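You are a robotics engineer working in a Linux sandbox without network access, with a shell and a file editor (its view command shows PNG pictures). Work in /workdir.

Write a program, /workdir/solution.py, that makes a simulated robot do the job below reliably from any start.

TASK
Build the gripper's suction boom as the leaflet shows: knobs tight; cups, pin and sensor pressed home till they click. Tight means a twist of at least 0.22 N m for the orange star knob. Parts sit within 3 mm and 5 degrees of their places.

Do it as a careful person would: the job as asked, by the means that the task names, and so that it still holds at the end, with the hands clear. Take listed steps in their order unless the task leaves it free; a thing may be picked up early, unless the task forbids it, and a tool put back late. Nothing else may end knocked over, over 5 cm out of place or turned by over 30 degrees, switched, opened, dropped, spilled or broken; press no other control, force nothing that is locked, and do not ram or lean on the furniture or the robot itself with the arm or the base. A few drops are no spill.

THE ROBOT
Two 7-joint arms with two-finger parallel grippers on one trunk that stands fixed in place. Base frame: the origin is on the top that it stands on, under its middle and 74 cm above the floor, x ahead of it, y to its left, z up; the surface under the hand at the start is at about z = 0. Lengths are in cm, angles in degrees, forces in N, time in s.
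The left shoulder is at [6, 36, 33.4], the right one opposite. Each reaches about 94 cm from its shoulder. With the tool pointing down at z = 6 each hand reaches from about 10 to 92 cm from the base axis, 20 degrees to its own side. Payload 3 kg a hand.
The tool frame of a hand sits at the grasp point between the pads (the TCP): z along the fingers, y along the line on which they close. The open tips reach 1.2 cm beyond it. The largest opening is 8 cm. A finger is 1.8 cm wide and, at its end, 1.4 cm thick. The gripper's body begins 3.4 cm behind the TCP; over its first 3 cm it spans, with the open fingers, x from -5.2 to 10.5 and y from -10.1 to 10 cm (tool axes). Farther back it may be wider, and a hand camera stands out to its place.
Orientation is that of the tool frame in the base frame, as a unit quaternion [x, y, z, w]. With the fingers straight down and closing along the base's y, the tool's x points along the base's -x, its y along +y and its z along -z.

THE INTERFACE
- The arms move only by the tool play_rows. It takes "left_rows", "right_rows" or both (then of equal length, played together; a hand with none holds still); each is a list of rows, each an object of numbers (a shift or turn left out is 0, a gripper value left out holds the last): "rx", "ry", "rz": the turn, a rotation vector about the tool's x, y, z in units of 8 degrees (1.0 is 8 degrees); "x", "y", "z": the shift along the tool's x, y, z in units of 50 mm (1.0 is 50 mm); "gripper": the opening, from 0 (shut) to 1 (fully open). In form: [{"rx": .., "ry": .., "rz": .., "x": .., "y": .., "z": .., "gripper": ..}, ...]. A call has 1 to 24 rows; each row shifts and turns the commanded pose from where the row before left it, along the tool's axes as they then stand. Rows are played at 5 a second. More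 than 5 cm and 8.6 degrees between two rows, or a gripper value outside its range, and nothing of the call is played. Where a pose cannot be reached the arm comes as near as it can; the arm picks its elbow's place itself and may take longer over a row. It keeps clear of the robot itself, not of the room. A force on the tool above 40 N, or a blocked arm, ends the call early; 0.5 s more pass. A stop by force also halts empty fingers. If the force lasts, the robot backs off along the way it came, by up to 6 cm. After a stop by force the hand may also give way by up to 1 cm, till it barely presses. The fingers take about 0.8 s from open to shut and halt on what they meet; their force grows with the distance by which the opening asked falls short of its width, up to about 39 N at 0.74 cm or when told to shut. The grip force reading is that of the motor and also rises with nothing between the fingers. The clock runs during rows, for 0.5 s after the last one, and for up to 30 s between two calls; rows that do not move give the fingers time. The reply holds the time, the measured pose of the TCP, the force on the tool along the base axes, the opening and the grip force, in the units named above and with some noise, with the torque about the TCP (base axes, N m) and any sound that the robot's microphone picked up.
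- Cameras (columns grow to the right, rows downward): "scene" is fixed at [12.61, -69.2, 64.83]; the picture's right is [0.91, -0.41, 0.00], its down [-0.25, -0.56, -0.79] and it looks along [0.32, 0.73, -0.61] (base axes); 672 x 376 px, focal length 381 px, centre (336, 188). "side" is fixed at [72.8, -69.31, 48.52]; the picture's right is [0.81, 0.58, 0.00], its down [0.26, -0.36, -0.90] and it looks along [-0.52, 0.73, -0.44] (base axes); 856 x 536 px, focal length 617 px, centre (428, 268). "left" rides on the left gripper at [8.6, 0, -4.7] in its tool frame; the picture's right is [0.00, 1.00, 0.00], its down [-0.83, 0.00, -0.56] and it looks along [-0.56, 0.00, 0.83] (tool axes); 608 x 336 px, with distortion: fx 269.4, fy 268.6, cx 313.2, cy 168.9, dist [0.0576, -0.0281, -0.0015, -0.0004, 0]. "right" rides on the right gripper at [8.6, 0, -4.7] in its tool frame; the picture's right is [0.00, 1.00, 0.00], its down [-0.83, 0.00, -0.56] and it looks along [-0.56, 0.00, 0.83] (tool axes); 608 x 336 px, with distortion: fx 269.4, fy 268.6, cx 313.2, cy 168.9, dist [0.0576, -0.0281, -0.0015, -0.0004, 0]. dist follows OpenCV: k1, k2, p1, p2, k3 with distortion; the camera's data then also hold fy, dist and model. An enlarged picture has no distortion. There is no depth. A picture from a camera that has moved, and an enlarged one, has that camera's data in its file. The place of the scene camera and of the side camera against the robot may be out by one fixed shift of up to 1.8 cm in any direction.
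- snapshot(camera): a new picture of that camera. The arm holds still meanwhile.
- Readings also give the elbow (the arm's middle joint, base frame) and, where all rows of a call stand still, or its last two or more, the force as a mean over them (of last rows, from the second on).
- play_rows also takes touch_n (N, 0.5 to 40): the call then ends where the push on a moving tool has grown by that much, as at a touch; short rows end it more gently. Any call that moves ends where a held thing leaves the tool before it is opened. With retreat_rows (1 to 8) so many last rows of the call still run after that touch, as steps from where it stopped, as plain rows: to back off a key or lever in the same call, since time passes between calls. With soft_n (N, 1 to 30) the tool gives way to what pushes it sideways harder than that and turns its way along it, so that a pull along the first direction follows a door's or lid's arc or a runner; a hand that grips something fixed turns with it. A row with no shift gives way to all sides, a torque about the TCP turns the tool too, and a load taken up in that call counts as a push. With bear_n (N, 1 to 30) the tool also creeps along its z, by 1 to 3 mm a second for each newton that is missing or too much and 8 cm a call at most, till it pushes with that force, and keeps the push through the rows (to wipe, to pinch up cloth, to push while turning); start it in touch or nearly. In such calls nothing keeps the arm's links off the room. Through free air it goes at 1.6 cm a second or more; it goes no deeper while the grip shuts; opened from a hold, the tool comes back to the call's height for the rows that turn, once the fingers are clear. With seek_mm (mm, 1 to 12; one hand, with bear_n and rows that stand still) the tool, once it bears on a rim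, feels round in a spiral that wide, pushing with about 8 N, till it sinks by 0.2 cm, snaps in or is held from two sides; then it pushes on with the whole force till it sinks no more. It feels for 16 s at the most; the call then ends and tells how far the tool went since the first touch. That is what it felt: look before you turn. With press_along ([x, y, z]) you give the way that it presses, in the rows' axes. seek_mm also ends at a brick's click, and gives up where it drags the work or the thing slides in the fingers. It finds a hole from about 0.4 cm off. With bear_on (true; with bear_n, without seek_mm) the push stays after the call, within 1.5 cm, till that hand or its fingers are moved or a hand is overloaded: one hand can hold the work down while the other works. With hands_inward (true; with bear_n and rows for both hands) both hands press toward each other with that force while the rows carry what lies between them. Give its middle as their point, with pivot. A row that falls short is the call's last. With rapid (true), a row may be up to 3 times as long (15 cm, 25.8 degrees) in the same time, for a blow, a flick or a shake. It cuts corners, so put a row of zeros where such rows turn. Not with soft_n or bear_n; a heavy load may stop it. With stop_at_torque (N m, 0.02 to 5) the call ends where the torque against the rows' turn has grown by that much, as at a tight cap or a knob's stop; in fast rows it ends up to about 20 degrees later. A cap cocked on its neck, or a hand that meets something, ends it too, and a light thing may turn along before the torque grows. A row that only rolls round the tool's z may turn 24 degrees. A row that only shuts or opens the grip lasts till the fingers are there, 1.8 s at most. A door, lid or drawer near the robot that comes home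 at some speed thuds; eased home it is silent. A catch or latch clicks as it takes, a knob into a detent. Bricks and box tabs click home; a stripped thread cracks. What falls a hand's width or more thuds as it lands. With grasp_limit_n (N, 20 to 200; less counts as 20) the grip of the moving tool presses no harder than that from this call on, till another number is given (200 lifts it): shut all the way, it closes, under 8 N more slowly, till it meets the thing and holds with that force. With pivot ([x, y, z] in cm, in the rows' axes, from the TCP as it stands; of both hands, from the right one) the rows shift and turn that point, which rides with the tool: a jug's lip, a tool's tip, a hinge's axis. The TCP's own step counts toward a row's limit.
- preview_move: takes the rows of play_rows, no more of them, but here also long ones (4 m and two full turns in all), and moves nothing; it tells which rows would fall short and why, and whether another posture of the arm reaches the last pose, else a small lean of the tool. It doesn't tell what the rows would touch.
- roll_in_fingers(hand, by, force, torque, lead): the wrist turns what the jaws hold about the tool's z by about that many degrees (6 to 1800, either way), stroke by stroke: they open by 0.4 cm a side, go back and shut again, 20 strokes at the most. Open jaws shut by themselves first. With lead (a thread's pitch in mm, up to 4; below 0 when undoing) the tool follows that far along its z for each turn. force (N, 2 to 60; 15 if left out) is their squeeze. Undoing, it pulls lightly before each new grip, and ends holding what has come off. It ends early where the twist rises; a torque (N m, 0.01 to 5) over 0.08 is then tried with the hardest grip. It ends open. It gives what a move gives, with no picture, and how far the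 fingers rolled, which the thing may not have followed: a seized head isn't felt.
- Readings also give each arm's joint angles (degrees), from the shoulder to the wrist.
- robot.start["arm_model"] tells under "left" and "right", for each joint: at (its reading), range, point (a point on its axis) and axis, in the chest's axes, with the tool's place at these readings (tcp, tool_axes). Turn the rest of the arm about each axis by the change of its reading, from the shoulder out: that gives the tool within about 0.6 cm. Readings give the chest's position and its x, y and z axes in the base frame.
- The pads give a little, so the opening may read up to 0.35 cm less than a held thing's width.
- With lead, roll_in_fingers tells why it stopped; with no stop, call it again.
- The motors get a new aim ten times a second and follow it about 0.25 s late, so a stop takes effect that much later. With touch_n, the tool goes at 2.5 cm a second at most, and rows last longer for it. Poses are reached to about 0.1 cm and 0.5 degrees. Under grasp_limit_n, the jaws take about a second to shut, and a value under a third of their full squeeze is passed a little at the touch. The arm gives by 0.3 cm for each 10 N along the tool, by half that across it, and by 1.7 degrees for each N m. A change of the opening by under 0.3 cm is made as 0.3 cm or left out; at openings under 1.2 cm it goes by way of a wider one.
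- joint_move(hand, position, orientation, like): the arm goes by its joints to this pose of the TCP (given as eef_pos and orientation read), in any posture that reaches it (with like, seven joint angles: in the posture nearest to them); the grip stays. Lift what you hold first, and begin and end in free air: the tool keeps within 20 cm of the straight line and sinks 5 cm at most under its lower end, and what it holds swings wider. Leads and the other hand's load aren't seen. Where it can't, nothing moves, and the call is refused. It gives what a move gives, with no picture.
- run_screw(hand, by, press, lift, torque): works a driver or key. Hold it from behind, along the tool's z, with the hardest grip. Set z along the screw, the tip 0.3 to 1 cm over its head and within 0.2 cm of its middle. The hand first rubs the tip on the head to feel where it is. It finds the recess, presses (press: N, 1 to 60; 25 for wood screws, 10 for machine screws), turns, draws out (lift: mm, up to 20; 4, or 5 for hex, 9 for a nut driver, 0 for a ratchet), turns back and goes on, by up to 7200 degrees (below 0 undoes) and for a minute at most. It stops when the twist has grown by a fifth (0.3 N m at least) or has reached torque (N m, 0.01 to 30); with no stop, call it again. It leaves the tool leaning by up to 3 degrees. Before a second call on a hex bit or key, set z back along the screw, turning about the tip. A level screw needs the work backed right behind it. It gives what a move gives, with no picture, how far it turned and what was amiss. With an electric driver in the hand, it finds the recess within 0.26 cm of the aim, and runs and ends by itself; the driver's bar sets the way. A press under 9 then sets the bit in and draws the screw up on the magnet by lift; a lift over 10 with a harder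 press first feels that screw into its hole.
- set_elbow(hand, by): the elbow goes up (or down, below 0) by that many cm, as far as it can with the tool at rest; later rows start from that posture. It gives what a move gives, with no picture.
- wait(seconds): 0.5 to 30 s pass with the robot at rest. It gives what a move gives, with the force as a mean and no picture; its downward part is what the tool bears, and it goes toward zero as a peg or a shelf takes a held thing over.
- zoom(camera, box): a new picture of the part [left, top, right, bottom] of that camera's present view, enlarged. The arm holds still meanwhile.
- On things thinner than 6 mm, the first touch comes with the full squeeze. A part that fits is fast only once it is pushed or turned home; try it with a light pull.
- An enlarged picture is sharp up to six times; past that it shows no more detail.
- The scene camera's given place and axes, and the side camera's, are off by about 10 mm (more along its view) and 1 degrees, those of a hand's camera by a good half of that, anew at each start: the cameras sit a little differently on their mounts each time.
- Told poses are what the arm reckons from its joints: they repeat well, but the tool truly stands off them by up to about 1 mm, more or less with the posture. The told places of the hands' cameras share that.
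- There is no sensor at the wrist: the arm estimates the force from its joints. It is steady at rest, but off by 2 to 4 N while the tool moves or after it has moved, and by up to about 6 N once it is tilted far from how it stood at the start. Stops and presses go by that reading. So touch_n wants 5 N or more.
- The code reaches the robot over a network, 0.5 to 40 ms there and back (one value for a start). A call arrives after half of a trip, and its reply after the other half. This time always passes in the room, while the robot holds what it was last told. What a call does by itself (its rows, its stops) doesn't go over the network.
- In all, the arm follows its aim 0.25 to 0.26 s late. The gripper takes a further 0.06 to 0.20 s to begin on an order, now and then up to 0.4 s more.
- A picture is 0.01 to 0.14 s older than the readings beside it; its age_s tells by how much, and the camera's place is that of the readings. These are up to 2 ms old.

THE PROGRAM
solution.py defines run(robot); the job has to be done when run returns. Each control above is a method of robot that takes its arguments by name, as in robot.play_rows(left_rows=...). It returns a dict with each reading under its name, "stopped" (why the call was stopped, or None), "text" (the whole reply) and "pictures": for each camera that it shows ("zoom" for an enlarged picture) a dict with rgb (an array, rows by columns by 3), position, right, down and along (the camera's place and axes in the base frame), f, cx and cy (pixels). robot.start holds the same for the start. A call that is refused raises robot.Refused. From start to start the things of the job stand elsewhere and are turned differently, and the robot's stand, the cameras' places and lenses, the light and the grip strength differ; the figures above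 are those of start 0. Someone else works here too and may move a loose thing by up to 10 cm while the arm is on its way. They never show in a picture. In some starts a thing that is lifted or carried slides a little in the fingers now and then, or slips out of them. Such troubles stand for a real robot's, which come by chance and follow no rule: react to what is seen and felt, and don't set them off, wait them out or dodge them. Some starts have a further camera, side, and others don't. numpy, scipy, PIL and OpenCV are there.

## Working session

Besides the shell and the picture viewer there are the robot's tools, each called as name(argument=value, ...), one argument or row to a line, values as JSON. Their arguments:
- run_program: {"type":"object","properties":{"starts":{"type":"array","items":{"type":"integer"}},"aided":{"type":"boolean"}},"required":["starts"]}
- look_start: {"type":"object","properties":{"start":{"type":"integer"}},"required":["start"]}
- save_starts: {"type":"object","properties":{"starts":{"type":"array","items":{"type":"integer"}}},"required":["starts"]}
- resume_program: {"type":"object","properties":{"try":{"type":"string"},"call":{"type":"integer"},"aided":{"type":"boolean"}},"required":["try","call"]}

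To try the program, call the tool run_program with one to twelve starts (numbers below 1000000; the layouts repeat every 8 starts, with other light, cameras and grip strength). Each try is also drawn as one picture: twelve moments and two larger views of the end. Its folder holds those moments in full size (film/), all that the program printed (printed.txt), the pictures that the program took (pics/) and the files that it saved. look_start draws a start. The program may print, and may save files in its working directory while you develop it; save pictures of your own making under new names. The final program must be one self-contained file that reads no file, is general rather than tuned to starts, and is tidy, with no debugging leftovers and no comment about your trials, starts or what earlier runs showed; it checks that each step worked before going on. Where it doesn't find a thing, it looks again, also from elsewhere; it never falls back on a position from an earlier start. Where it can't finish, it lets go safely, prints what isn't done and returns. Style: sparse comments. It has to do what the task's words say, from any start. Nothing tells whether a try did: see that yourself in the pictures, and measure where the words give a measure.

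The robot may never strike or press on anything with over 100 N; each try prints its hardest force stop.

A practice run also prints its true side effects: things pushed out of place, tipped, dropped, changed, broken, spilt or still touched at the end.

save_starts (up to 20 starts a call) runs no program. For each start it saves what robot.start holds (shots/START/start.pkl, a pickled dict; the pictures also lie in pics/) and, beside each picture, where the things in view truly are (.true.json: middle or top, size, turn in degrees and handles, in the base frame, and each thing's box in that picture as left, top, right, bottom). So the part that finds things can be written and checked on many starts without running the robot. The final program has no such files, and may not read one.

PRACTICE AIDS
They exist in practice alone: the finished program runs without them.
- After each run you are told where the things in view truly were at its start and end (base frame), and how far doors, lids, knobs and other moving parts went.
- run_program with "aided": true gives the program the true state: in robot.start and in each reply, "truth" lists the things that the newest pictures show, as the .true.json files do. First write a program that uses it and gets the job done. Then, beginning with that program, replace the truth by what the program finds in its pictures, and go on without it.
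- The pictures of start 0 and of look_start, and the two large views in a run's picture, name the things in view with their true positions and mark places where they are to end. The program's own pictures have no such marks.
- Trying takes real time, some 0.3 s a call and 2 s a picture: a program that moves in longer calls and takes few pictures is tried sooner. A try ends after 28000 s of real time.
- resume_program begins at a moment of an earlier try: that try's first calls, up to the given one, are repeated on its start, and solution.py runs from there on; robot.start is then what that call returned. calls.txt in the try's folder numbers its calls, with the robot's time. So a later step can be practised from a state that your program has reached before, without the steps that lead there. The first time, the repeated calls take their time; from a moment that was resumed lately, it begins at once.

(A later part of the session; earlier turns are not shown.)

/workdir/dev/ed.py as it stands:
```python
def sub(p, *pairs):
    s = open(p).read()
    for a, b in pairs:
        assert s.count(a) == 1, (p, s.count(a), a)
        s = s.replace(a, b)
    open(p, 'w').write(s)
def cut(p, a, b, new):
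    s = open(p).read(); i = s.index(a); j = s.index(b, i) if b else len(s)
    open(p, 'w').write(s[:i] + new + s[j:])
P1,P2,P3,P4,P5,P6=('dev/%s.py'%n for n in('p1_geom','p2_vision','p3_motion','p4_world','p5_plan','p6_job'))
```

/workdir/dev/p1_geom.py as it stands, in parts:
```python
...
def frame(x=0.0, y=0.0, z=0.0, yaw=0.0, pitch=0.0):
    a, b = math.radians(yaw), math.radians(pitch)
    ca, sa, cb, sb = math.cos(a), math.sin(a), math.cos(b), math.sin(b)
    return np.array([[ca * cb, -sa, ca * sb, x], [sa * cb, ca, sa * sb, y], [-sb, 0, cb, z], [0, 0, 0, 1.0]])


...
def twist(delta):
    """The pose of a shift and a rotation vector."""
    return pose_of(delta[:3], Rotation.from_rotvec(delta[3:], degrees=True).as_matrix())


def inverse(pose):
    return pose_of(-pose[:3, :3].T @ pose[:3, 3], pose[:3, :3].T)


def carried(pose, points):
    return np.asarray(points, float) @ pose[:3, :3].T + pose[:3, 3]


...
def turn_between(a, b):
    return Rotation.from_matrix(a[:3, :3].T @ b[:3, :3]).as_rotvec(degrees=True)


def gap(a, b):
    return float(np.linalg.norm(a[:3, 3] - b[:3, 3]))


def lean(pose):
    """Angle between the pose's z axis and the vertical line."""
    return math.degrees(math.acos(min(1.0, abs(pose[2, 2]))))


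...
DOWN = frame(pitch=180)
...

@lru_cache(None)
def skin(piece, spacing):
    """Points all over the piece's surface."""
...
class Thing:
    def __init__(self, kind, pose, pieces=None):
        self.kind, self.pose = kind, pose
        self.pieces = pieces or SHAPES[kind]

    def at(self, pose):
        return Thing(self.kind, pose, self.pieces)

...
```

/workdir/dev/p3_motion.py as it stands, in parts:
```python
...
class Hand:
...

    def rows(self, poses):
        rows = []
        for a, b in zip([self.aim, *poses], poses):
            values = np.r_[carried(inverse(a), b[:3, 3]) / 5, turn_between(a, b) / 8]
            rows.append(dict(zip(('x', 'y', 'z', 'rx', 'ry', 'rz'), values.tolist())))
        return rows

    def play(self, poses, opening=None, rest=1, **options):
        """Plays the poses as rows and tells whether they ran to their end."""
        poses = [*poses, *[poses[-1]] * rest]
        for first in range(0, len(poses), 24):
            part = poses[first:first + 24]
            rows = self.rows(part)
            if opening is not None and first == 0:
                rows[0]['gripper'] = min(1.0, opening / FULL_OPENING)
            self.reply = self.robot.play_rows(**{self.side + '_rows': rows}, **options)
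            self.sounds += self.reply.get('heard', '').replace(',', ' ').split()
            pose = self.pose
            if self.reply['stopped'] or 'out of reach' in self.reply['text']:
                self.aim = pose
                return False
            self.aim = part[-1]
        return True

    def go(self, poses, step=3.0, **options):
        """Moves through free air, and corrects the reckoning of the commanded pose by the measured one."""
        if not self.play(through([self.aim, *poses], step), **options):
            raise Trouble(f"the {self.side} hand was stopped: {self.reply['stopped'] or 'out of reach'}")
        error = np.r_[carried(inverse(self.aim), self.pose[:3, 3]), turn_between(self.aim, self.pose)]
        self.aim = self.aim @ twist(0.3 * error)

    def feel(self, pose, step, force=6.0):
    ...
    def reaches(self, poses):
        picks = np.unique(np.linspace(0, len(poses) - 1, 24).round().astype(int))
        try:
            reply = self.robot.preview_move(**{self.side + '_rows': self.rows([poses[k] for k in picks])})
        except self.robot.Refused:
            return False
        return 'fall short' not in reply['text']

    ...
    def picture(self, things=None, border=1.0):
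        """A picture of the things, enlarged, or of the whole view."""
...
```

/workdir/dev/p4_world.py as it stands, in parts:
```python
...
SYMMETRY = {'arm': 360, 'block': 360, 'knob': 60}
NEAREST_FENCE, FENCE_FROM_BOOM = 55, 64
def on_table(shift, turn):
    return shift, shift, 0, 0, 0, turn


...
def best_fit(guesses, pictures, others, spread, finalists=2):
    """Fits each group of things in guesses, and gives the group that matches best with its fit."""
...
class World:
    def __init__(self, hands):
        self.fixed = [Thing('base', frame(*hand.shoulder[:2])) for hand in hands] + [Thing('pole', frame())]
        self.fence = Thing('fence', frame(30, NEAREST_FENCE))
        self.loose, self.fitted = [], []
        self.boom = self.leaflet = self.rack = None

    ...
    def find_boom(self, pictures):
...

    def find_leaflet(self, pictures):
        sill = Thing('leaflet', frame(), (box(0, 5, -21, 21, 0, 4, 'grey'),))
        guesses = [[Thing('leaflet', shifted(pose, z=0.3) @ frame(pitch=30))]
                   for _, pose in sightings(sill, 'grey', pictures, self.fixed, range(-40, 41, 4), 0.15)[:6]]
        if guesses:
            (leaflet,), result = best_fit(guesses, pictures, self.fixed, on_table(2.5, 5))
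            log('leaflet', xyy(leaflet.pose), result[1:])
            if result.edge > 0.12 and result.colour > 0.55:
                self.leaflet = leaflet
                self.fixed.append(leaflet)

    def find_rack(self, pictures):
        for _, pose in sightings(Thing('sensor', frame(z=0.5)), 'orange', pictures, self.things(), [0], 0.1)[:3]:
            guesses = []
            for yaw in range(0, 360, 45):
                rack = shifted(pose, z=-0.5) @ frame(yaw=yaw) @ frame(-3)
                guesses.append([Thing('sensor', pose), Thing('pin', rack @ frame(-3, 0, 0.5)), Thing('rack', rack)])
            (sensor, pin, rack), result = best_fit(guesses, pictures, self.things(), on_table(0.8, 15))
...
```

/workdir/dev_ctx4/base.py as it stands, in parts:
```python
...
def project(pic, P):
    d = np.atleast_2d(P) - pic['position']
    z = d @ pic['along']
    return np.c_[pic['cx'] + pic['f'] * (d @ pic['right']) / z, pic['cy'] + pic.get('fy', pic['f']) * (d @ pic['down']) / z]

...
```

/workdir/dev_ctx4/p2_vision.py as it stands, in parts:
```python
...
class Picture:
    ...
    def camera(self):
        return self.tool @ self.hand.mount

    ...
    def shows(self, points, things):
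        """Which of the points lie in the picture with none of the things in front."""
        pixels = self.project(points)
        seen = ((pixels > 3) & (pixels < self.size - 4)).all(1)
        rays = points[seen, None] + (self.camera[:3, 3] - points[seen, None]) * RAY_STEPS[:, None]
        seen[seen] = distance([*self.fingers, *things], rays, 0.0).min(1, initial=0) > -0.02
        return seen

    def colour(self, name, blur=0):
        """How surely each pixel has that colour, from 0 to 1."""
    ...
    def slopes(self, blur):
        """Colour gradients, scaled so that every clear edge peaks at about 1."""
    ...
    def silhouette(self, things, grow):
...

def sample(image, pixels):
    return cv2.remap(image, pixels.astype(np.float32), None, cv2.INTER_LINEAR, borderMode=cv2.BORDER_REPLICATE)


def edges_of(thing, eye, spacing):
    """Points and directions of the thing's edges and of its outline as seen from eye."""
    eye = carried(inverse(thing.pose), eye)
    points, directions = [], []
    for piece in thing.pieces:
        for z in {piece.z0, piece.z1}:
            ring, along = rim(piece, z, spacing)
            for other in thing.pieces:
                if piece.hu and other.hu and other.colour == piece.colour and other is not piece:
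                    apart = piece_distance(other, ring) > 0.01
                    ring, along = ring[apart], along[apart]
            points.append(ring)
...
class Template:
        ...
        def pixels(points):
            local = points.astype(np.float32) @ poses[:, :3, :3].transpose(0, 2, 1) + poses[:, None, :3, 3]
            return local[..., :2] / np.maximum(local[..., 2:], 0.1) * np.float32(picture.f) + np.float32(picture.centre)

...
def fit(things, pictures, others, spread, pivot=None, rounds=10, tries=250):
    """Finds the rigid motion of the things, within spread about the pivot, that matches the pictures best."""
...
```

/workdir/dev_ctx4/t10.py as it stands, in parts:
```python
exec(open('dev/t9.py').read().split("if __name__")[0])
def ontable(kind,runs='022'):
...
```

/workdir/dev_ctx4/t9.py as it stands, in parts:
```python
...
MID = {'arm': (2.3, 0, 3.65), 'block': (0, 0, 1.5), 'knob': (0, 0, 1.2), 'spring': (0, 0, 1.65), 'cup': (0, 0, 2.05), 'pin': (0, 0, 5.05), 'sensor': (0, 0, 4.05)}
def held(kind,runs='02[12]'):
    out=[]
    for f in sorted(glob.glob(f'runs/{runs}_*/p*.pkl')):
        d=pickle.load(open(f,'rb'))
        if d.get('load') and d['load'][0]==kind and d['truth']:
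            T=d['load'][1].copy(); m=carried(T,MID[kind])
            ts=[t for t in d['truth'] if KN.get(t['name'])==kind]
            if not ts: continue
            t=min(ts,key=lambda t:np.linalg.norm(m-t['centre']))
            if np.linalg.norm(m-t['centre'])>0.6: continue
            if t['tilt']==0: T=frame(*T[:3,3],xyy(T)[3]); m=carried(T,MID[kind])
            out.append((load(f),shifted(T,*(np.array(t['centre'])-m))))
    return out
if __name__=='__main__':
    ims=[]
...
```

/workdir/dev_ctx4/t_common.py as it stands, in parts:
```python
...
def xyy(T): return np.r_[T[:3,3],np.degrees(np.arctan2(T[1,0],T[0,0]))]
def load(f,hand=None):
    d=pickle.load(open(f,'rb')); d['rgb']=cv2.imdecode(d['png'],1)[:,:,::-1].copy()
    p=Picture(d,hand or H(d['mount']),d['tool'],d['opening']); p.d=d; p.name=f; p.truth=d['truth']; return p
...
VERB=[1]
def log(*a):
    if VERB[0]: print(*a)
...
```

```bash
cd /workdir && export OMP_NUM_THREADS=1 OPENBLAS_NUM_THREADS=1 && cat > dev/t13.py <<'E'
exec(open('dev/t9.py').read().split("if __name__")[0])
rng=np.random.default_rng(0)
def check(seen,p,pivot,kind):
    spin = 2 if kind == 'arm' else 0.3 * (kind in SYMMETRY)
    def tried(k):
        r=fit([seen],[p],[],(0.2*k,0.04,0.25*k,0.3,3*k,spin),pivot,10,250)
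        q=fit([seen.at(r.motion@seen.pose)],[p],[],(0.05,0.04,0.06,0.3,0.7,spin/2),pivot,8,200)
        return q._replace(motion=q.motion@r.motion)
    R=[fit([seen],[p],[],(0.05,0.04,0.06,0.3,0.7,spin),pivot,10,250)]+[tried(k) for k in (1,2,4)]
    return R[0],max(R[1:],key=lambda s:s.edge+0.3*s.colour)
for kind in sys.argv[1:]:
    A=held(kind,'02[126]'); first=[]
    for p,T in A:
        if lean(T)<0.01 and np.abs(T-p.d['load'][1]).max()<0.15: first.append((p,T))
    A=[first[i] for i in rng.permutation(len(first))[:12]]; print(kind,len(first))
    for p,T in A:
        th=Thing(kind,T); tilt=lean(p.tool); pivot=p.tool@DOWN@frame(pitch=-tilt)
        if lean(pivot)>5: pivot=p.tool@DOWN@frame(pitch=tilt); tilt=-tilt
        def foot(M): return np.linalg.norm((M-T)[:2,3])
        a,b=check(th,p,pivot,kind)
        d=pivot@twist(rng.normal(size=6)*(.2,0,.4,0,7,0))@inverse(pivot); t2=th.at(d@T); c,e=check(t2,p,pivot,kind)
        print(' %s t%3.0f null %.2f/%.2f best %.2f foot %.2f | slide %.2f null %.2f/%.2f best %.2f/%.2f foot %.2f ang %.1f'%(p.name[5:-4].replace('_start',''),-tilt,a.edge,a.colour,b.edge,foot(b.motion@T),foot(t2.pose),c.edge,c.colour,e.edge,e.colour,foot(e.motion@t2.pose),lean(e.motion@t2.pose)))
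E
(python dev/t13.py arm block knob spring > tmp/o1 &  python dev/t13.py cup pin sensor > tmp/o2; wait); cat tmp/o1 tmp/o2
```

```text
arm 46
 0210/p0190 t-24 null 0.41/0.84 best 0.43 foot 0.07 | slide 0.88 null 0.10/0.64 best 0.43/0.85 foot 0.08 ang 0.9
 0267/p0164 t -0 null 0.53/0.90 best 0.53 foot 0.05 | slide 0.91 null 0.26/0.75 best 0.53/0.90 foot 0.05 ang 0.2
 0213/p0168 t-12 null 0.43/1.00 best 0.44 foot 0.08 | slide 0.12 null 0.36/1.00 best 0.47/1.00 foot 0.09 ang 1.3
 0224/p0177 t-12 null 0.45/1.00 best 0.46 foot 0.01 | slide 0.50 null 0.37/1.00 best 0.46/1.00 foot 0.01 ang 0.3
 0222/p0229 t-12 null 0.45/1.00 best 0.47 foot 0.13 | slide 0.07 null 0.45/1.00 best 0.47/1.00 foot 0.13 ang 2.7
 0267/p0193 t-24 null 0.57/1.00 best 0.58 foot 0.07 | slide 0.13 null 0.39/1.00 best 0.58/1.00 foot 0.08 ang 0.5
 0221/p0289 t 35 null 0.30/0.95 best 0.33 foot 0.07 | slide 0.67 null 0.06/0.92 best 0.33/0.95 foot 0.07 ang 0.3
 0210/p0166 t-12 null 0.45/0.99 best 0.45 foot 0.11 | slide 1.11 null 0.25/0.99 best 0.45/0.99 foot 0.11 ang 0.8
 0222/p0200 t-24 null 0.54/1.00 best 0.54 foot 0.06 | slide 0.80 null 0.17/0.68 best 0.53/1.00 foot 0.03 ang 0.5
 0224/p0218 t-24 null 0.49/0.94 best 0.49 foot 0.07 | slide 0.28 null 0.28/0.92 best 0.49/0.95 foot 0.06 ang 0.3
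 0224/p0287 t -0 null 0.46/0.96 best 0.47 foot 0.09 | slide 0.68 null 0.23/0.81 best 0.47/0.96 foot 0.08 ang 0.4
 0260/p0203 t-24 null 0.43/0.84 best 0.44 foot 0.03 | slide 0.58 null 0.22/0.81 best 0.44/0.84 foot 0.03 ang 0.9
block 12
 0265/p0414 t -0 null 0.51/0.78 best 0.51 foot 0.11 | slide 0.04 null 0.10/0.71 best 0.51/0.78 foot 0.11 ang 0.2
 0221/p0372 t -0 null 0.46/0.90 best 0.46 foot 0.05 | slide 0.57 null 0.16/0.84 best 0.46/0.90 foot 0.05 ang 1.2
 02211/p0229 t-24 null 0.45/0.80 best 0.45 foot 0.13 | slide 0.24 null 0.15/0.74 best 0.45/0.80 foot 0.13 ang 0.8
 0260/p0282 t -0 null 0.49/0.88 best 0.49 foot 0.05 | slide 0.98 null 0.17/0.76 best 0.49/0.88 foot 0.05 ang 0.6
 0222/p0346 t-24 null 0.43/0.97 best 0.43 foot 0.07 | slide 0.03 null 0.43/0.97 best 0.43/0.97 foot 0.07 ang 0.8
 0265/p0371 t-12 null 0.50/0.88 best 0.50 foot 0.04 | slide 0.28 null 0.28/0.84 best 0.50/0.88 foot 0.04 ang 0.1
 0267/p0311 t-24 null 0.49/0.74 best 0.49 foot 0.10 | slide 0.29 null 0.47/0.74 best 0.49/0.74 foot 0.10 ang 0.4
 02610/p0260 t-12 null 0.45/0.81 best 0.47 foot 0.12 | slide 0.04 null 0.39/0.82 best 0.47/0.82 foot 0.12 ang 1.7
 0266/p0233 t -0 null 0.53/0.79 best 0.53 foot 0.06 | slide 0.11 null 0.19/0.68 best 0.53/0.79 foot 0.06 ang 0.3
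 0224/p0390 t -0 null 0.47/0.92 best 0.47 foot 0.02 | slide 0.02 null 0.13/0.86 best 0.47/0.92 foot 0.02 ang 0.7
 0266/p0263 t -0 null 0.50/0.84 best 0.50 foot 0.04 | slide 0.21 null 0.05/0.83 best 0.50/0.84 foot 0.04 ang 0.1
 0265/p0444 t -0 null 0.50/0.88 best 0.50 foot 0.20 | slide 0.31 null 0.39/0.86 best 0.50/0.87 foot 0.20 ang 0.5
knob 110
 02610/p1395 t -0 null 0.49/0.99 best 0.49 foot 0.15 | slide 0.14 null 0.06/0.94 best 0.49/0.99 foot 0.16 ang 0.8
 0265/p1069 t -0 null 0.49/0.98 best 0.49 foot 0.08 | slide 0.87 null 0.06/0.83 best 0.49/0.98 foot 0.07 ang 0.3
 0220/p0121 t 12 null 0.47/0.91 best 0.49 foot 0.08 | slide 0.17 null 0.05/0.92 best 0.49/0.91 foot 0.08 ang 0.8
 0260/p0315 t -0 null 0.53/0.93 best 0.55 foot 0.05 | slide 0.20 null 0.53/0.93 best 0.55/0.92 foot 0.05 ang 1.1
 0264/p0602 t -0 null 0.46/0.94 best 0.46 foot 0.05 | slide 0.40 null 0.04/0.82 best 0.46/0.94 foot 0.05 ang 0.6
 0265/p0559 t -0 null 0.45/1.00 best 0.45 foot 0.10 | slide 0.04 null 0.15/0.99 best 0.45/1.00 foot 0.10 ang 0.6
 0221/p0162 t 12 null 0.54/1.00 best 0.55 foot 0.07 | slide 0.47 null 0.09/0.84 best 0.52/1.00 foot 0.15 ang 0.5
 0221/p1129 t -0 null 0.51/0.99 best 0.51 foot 0.10 | slide 0.15 null 0.50/0.99 best 0.51/0.99 foot 0.10 ang 0.7
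 0222/p0661 t -0 null 0.45/0.97 best 0.45 foot 0.11 | slide 0.32 null 0.11/0.95 best 0.46/0.97 foot 0.11 ang 0.7
 0267/p0138 t-24 null 0.63/1.00 best 0.63 foot 0.08 | slide 0.46 null 0.37/1.00 best 0.63/1.00 foot 0.08 ang 0.4
 02610/p1699 t -0 null 0.40/0.54 best 0.41 foot 0.18 | slide 0.20 null 0.06/0.63 best 0.41/0.53 foot 0.18 ang 1.6
 02610/p2032 t -0 null 0.51/1.00 best 0.52 foot 0.07 | slide 0.00 null 0.47/0.99 best 0.52/0.99 foot 0.07 ang 0.8
spring 20
 0264/p1624 t 12 null 0.38/0.92 best 0.37 foot 0.06 | slide 0.39 null 0.25/0.91 best 0.38/0.92 foot 0.06 ang 0.3
 0220/p1614 t -0 null 0.40/0.96 best 0.44 foot 0.31 | slide 0.03 null 0.20/0.80 best 0.44/0.94 foot 0.30 ang 0.5
 0222/p1039 t -0 null 0.48/0.97 best 0.51 foot 0.13 | slide 0.10 null 0.20/0.90 best 0.50/0.96 foot 0.20 ang 2.9
 0260/p1798 t -0 null 0.34/0.98 best 0.38 foot 0.34 | slide 0.06 null 0.32/0.96 best 0.37/0.93 foot 0.32 ang 0.6
 02610/p2155 t -0 null 0.38/0.98 best 0.41 foot 0.39 | slide 0.40 null 0.35/0.96 best 0.40/0.99 foot 0.14 ang 3.3
 0222/p1068 t -0 null 0.49/0.97 best 0.52 foot 0.11 | slide 0.51 null 0.30/0.97 best 0.52/0.97 foot 0.11 ang 1.7
 0260/p1495 t -0 null 0.35/0.98 best 0.41 foot 0.36 | slide 0.11 null 0.21/0.97 best 0.41/0.95 foot 0.35 ang 0.4
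 0220/p1588 t -0 null 0.35/0.89 best 0.39 foot 0.07 | slide 0.14 null 0.20/0.81 best 0.39/0.88 foot 0.07 ang 3.1
 0264/p1595 t -0 null 0.35/0.98 best 0.36 foot 0.08 | slide 0.00 null 0.28/0.97 best 0.36/0.98 foot 0.07 ang 0.1
 0220/p1653 t -0 null 0.38/0.98 best 0.38 foot 0.06 | slide 0.33 null 0.17/0.95 best 0.38/0.98 foot 0.05 ang 3.3
 0264/p1654 t-12 null 0.34/0.98 best 0.36 foot 0.44 | slide 0.24 null 0.16/0.96 best 0.38/0.98 foot 0.37 ang 4.4
 0260/p1834 t -0 null 0.43/0.97 best 0.44 foot 0.05 | slide 0.07 null 0.34/0.95 best 0.43/0.95 foot 0.29 ang 0.2
cup 13
 0264/p1689 t -0 null 0.29/0.63 best 0.24 foot 0.64 | slide 0.26 null 0.09/0.67 best 0.24/0.84 foot 0.62 ang 9.5
 0220/p1992 t -0 null 0.39/0.94 best 0.38 foot 0.02 | slide 0.07 null 0.36/0.93 best 0.38/0.93 foot 0.02 ang 1.5
 02610/p2223 t -0 null 0.33/0.86 best 0.34 foot 0.08 | slide 0.09 null 0.23/0.84 best 0.35/0.86 foot 0.17 ang 0.5
 0222/p1192 t -0 null 0.33/0.72 best 0.34 foot 0.03 | slide 0.04 null 0.22/0.69 best 0.34/0.72 foot 0.03 ang 1.4
 0260/p1932 t -0 null 0.37/0.97 best 0.37 foot 0.07 | slide 0.20 null 0.25/0.97 best 0.36/0.97 foot 0.06 ang 1.5
 0264/p2074 t -1 null 0.27/0.61 best 0.23 foot 0.56 | slide 0.34 null 0.18/0.55 best 0.27/0.63 foot 0.09 ang 1.7
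 0220/p1814 t -0 null 0.39/0.95 best 0.39 foot 0.05 | slide 0.18 null 0.12/0.99 best 0.39/0.95 foot 0.05 ang 1.2
 0222/p1161 t -0 null 0.34/0.84 best 0.34 foot 0.09 | slide 0.13 null 0.15/0.80 best 0.34/0.84 foot 0.09 ang 0.8
 0260/p1943 t -0 null 0.36/0.96 best 0.37 foot 0.04 | slide 0.76 null 0.14/0.95 best 0.37/0.97 foot 0.03 ang 1.9
 02610/p2296 t -1 null 0.31/0.80 best 0.31 foot 0.05 | slide 0.14 null 0.10/0.71 best 0.31/0.80 foot 0.05 ang 1.5
 0264/p1875 t -0 null 0.27/0.65 best 0.23 foot 0.67 | slide 0.55 null 0.09/0.58 best 0.24/0.84 foot 0.61 ang 9.0
 02610/p2255 t -0 null 0.31/0.75 best 0.29 foot 0.07 | slide 0.19 null 0.28/0.76 best 0.30/0.78 foot 0.07 ang 1.9
pin 8
 0264/p2342 t 24 null 0.28/1.00 best 0.29 foot 0.16 | slide 0.37 null 0.24/1.00 best 0.29/1.00 foot 0.16 ang 1.7
 02610/p2377 t 35 null 0.28/1.00 best 0.28 foot 0.11 | slide 0.23 null 0.27/1.00 best 0.29/1.00 foot 2.60 ang 6.1
 0260/p2040 t 35 null 0.36/1.00 best 0.36 foot 0.08 | slide 0.12 null 0.33/1.00 best 0.36/1.00 foot 0.07 ang 0.3
 0264/p2410 t 35 null 0.24/1.00 best 0.26 foot 0.05 | slide 2.15 null 0.17/1.00 best 0.19/1.00 foot 2.22 ang 14.0
 0264/p2474 t-45 null 0.26/1.00 best 0.27 foot 0.14 | slide 0.73 null 0.13/1.00 best 0.27/1.00 foot 0.12 ang 1.0
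 0264/p2485 t-45 null 0.25/1.00 best 0.27 foot 0.13 | slide 0.41 null 0.22/1.00 best 0.25/1.00 foot 0.09 ang 2.0
 0222/p1300 t-45 null 0.36/1.00 best 0.35 foot 0.09 | slide 1.25 null 0.09/1.00 best 0.29/1.00 foot 2.12 ang 9.9
 0264/p2421 t 35 null 0.27/1.00 best 0.27 foot 0.08 | slide 0.43 null 0.17/1.00 best 0.27/1.00 foot 0.09 ang 0.2
sensor 4
 0260/p2008 t-24 null 0.23/0.91 best 0.22 foot 0.41 | slide 0.04 null 0.17/0.93 best 0.22/0.94 foot 0.42 ang 0.4
 0264/p2276 t-24 null 0.22/0.77 best 0.24 foot 0.22 | slide 1.42 null 0.13/0.84 best 0.16/0.93 foot 2.37 ang 18.1
 02610/p2334 t-24 null 0.20/0.89 best 0.26 foot 0.33 | slide 0.45 null 0.20/0.87 best 0.26/0.88 foot 0.31 ang 0.3
 0222/p1245 t-24 null 0.24/0.80 best 0.24 foot 0.19 | slide 0.85 null 0.16/0.86 best 0.24/0.81 foot 0.18 ang 1.3
```

```bash
cd /workdir && sed -i "s/def held(kind,runs='02\[12\]')/def held(kind,runs='02[126]')/" dev/t9.py && python dev/t9.py sensor:1 sensor:2 spring:8 && python - <<'E'
import cv2
im=cv2.imread('/workdir/tmp/a.png'); print(im.shape); h=560
cv2.imwrite('/workdir/tmp/a.png',__import__('numpy').hstack([im[i*h:(i+1)*h] for i in range(3)]))
E
```

```text
(1680, 926, 3)
```

View /workdir/tmp/a.png

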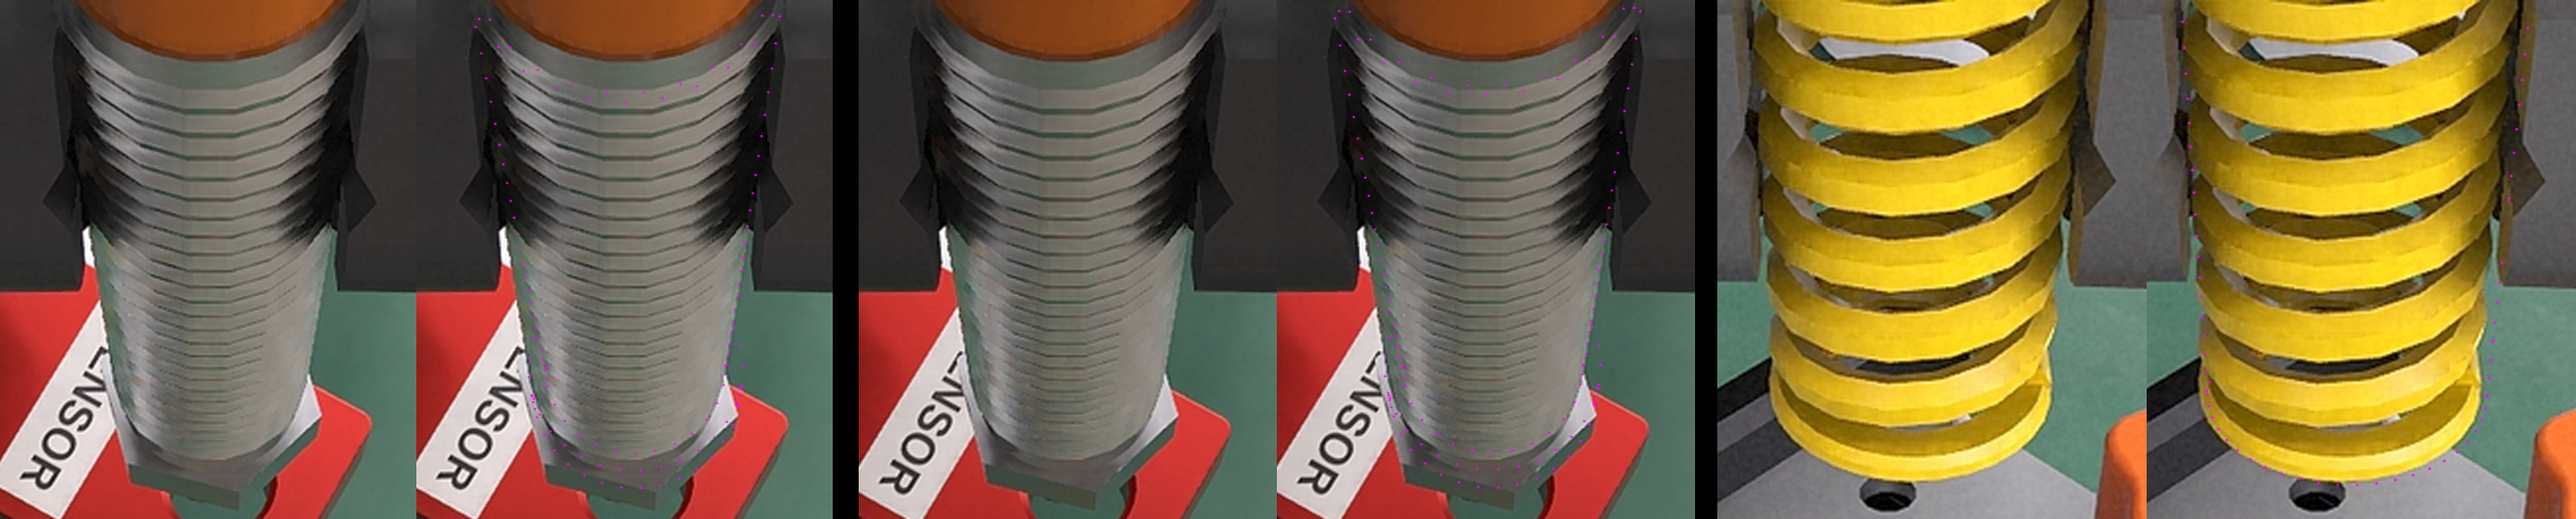

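```bash
cd /workdir && cp -r dev dev_ctx5 && python - <<'E'
exec(open('dev/ed.py').read())
# rows in the robot's steps
cut(P3,"    def rows(self, poses):","    def play(",'''    def rows(self, poses):
        """Rows to the poses, in the steps of 0.01 cm and 0.01 degrees that the robot takes, and the pose where they end."""
        rows, end = [], self.aim
        for pose in poses:
            step = np.r_[carried(inverse(end), pose[:3, 3]), turn_between(end, pose)].round(2)
            rows.append(dict(zip(('x', 'y', 'z', 'rx', 'ry', 'rz'), (step / (5, 5, 5, 8, 8, 8)).tolist())))
            end = end @ twist(step)
        return rows, end

''')
sub(P3,("""            part = poses[first:first + 24]
            rows = self.rows(part)
""","""            rows, end = self.rows(poses[first:first + 24])
"""),("self.aim = part[-1]","self.aim = end"),("self.rows([poses[k] for k in picks])})","self.rows([poses[k] for k in picks])[0]})"),
('''        error = np.r_[carried(inverse(self.aim), self.pose[:3, 3]), turn_between(self.aim, self.pose)]
        self.aim = self.aim @ twist(0.3 * error)
''','''        error = np.r_[carried(inverse(self.aim), self.pose[:3, 3]), turn_between(self.aim, self.pose)]
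        self.aim = self.aim @ twist(0.3 * error)
'''))
sub(P1,('''    def __init__(self, kind, pose, pieces=None):
        self.kind, self.pose = kind, pose
''','''    def __init__(self, kind, pose, pieces=None, marks=None):
        self.kind, self.pose, self.marks = kind, pose, marks
'''),("return Thing(self.kind, pose, self.pieces)","return Thing(self.kind, pose, self.pieces, self.marks)"))
sub(P2,('''    eye = carried(inverse(thing.pose), eye)
''','''    if thing.marks:
        return carried(thing.pose, thing.marks[0]), thing.marks[1] @ thing.pose[:3, :3].T
    eye = carried(inverse(thing.pose), eye)
'''),('''@lru_cache(None)
def paint(''','''def marked(thing, picture):
    """The thing with the edges that the picture shows on it in place of those of its shape."""
    points = np.vstack([thing.points(0.06), edges_of(thing, picture.camera[:3, 3], 0.03)[0]])
    points = points[np.random.default_rng(0).permutation(len(points))[:30000]]
    gx, gy = (sample(slope, picture.project(points)[None])[0] for slope in picture.slopes(1))
    xx, xy, yy = (gx * gx).sum(1), (gx * gy).sum(1), (gy * gy).sum(1)
    strong = np.flatnonzero(np.hypot(xx - yy, 2 * xy) > 0.5)
    strong = strong[picture.shows(points[strong], [thing])][:400]
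    angles = np.arctan2(2 * xy, xx - yy)[strong] / 2
    along = np.c_[-np.sin(angles), np.cos(angles)] @ picture.camera[:3, :2].T
    return Thing(thing.kind, thing.pose, marks=(carried(inverse(thing.pose), points[strong]), along @ thing.pose[:3, :3]))


@lru_cache(None)
def paint('''))
sub(P4,("frame(30, NEAREST_FENCE))","frame(30, max(NEAREST_FENCE, hands[0].pose[1, 3] + 14)))"))
cut(P4,"    def find_leaflet(","            (leaflet,), result",'''    def find_leaflet(self, pictures):
        sheet = np.mgrid[0:1, -19:20:38 / 7, 1.5:29:3].reshape(3, -1).T
        border = np.array([*((0, v, z) for v in (-23, 23) for z in range(1, 30, 3)), *((-2, v, -1) for v in range(-20, 21, 2))])
        poses = np.array([frame(x, y, 0.3, yaw, 30) for x, y, yaw in product(range(35, 71), range(-40, 51, 2), range(-40, 41, 4))])
        greys = [np.where(picture.silhouette([*picture.fingers, *self.fixed], 1), np.nan, picture.colour('grey')) for picture in pictures]

        def share(points):
            points = points @ poses[:, :3, :3].transpose(0, 2, 1) + poses[:, None, :3, 3]
            values = np.hstack([sample(grey, picture.project(points), np.nan) for picture, grey in zip(pictures, greys)])
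            return np.nansum(values, 1) / (np.isfinite(values).sum(1) + 20)

        scores, guesses = share(sheet) - share(border), []
        for pose in poses[np.argsort(-scores)[:100]]:
            if len(guesses) < 4 and all(gap(pose, other.pose) > 3 for other, in guesses):
                guesses.append([Thing('leaflet', pose)])
        if scores.max() > 0.4:
''')
sub(P4,("best_fit(guesses, pictures, self.fixed, on_table(2.5, 5))","best_fit(guesses, pictures, self.fixed, on_table(1.2, 3))"),
("log('leaflet', xyy(leaflet.pose), result[1:])\n            if result.edge > 0.12","log('leaflet', xyy(leaflet.pose), result[1:], scores.max())\n            if result.edge > 0.25"))
sub(P2,('''def sample(image, pixels):
    return cv2.remap(image, pixels.astype(np.float32), None, cv2.INTER_LINEAR, borderMode=cv2.BORDER_REPLICATE)''','''def sample(image, pixels, beyond=0.0):
    return cv2.remap(image, pixels.astype(np.float32), None, cv2.INTER_LINEAR, borderValue=beyond)'''))
E
cat > dev/t14.py <<'E'
exec(open('dev/t_common.py').read())
REF=json.load(open('tmp/leaf.json'))
class Hd:
    def __init__(s,y): s.shoulder=[6,y,33]; s.pose=frame()
VERB[0]=0
for run in sys.argv[1:]:
  for d in sorted(glob.glob(f'runs/{run}*')):
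    fs=sorted(glob.glob(d+'/p0*.pkl'))[:8]
    if len(fs)<8: continue
    pics=[load(f) for f in fs]
    for p in pics: p.hand.mount=p.d['told']
    W=World([Hd(36),Hd(-36)]); W.find_boom(pics); t=time.process_time(); VERB[0]=1; print(d[5:],REF[int(d.split('start')[1])%8],end=' '); W.find_leaflet(pics); VERB[0]=0; print('   %.1fs'%(time.process_time()-t))
E
export OMP_NUM_THREADS=1 OPENBLAS_NUM_THREADS=1; python dev/t14.py 026 2>&1 | tail -20
```

```text
026_start0 [53.7, -1, 0.3] Traceback (most recent call last):
  File "/workdir/dev/t14.py", line 12, in <module>
    W=World([Hd(36),Hd(-36)]); W.find_boom(pics); t=time.process_time(); VERB[0]=1; print(d[5:],REF[int(d.split('start')[1])%8],end=' '); W.find_leaflet(pics); VERB[0]=0; print('   %.1fs'%(time.process_time()-t))
                                                                                                                                          ~~~~~~~~~~~~~~^^^^^^
  File "<string>", line 123, in find_leaflet
  File "<string>", line 120, in share
  File "<string>", line 87, in sample
cv2.error: OpenCV(4.12.0) /io/opencv/modules/imgproc/src/imgwarp.cpp:1713: error: (-215:Assertion failed) dst.cols < SHRT_MAX && dst.rows < SHRT_MAX && src.cols < SHRT_MAX && src.rows < SHRT_MAX in function 'remap'
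```

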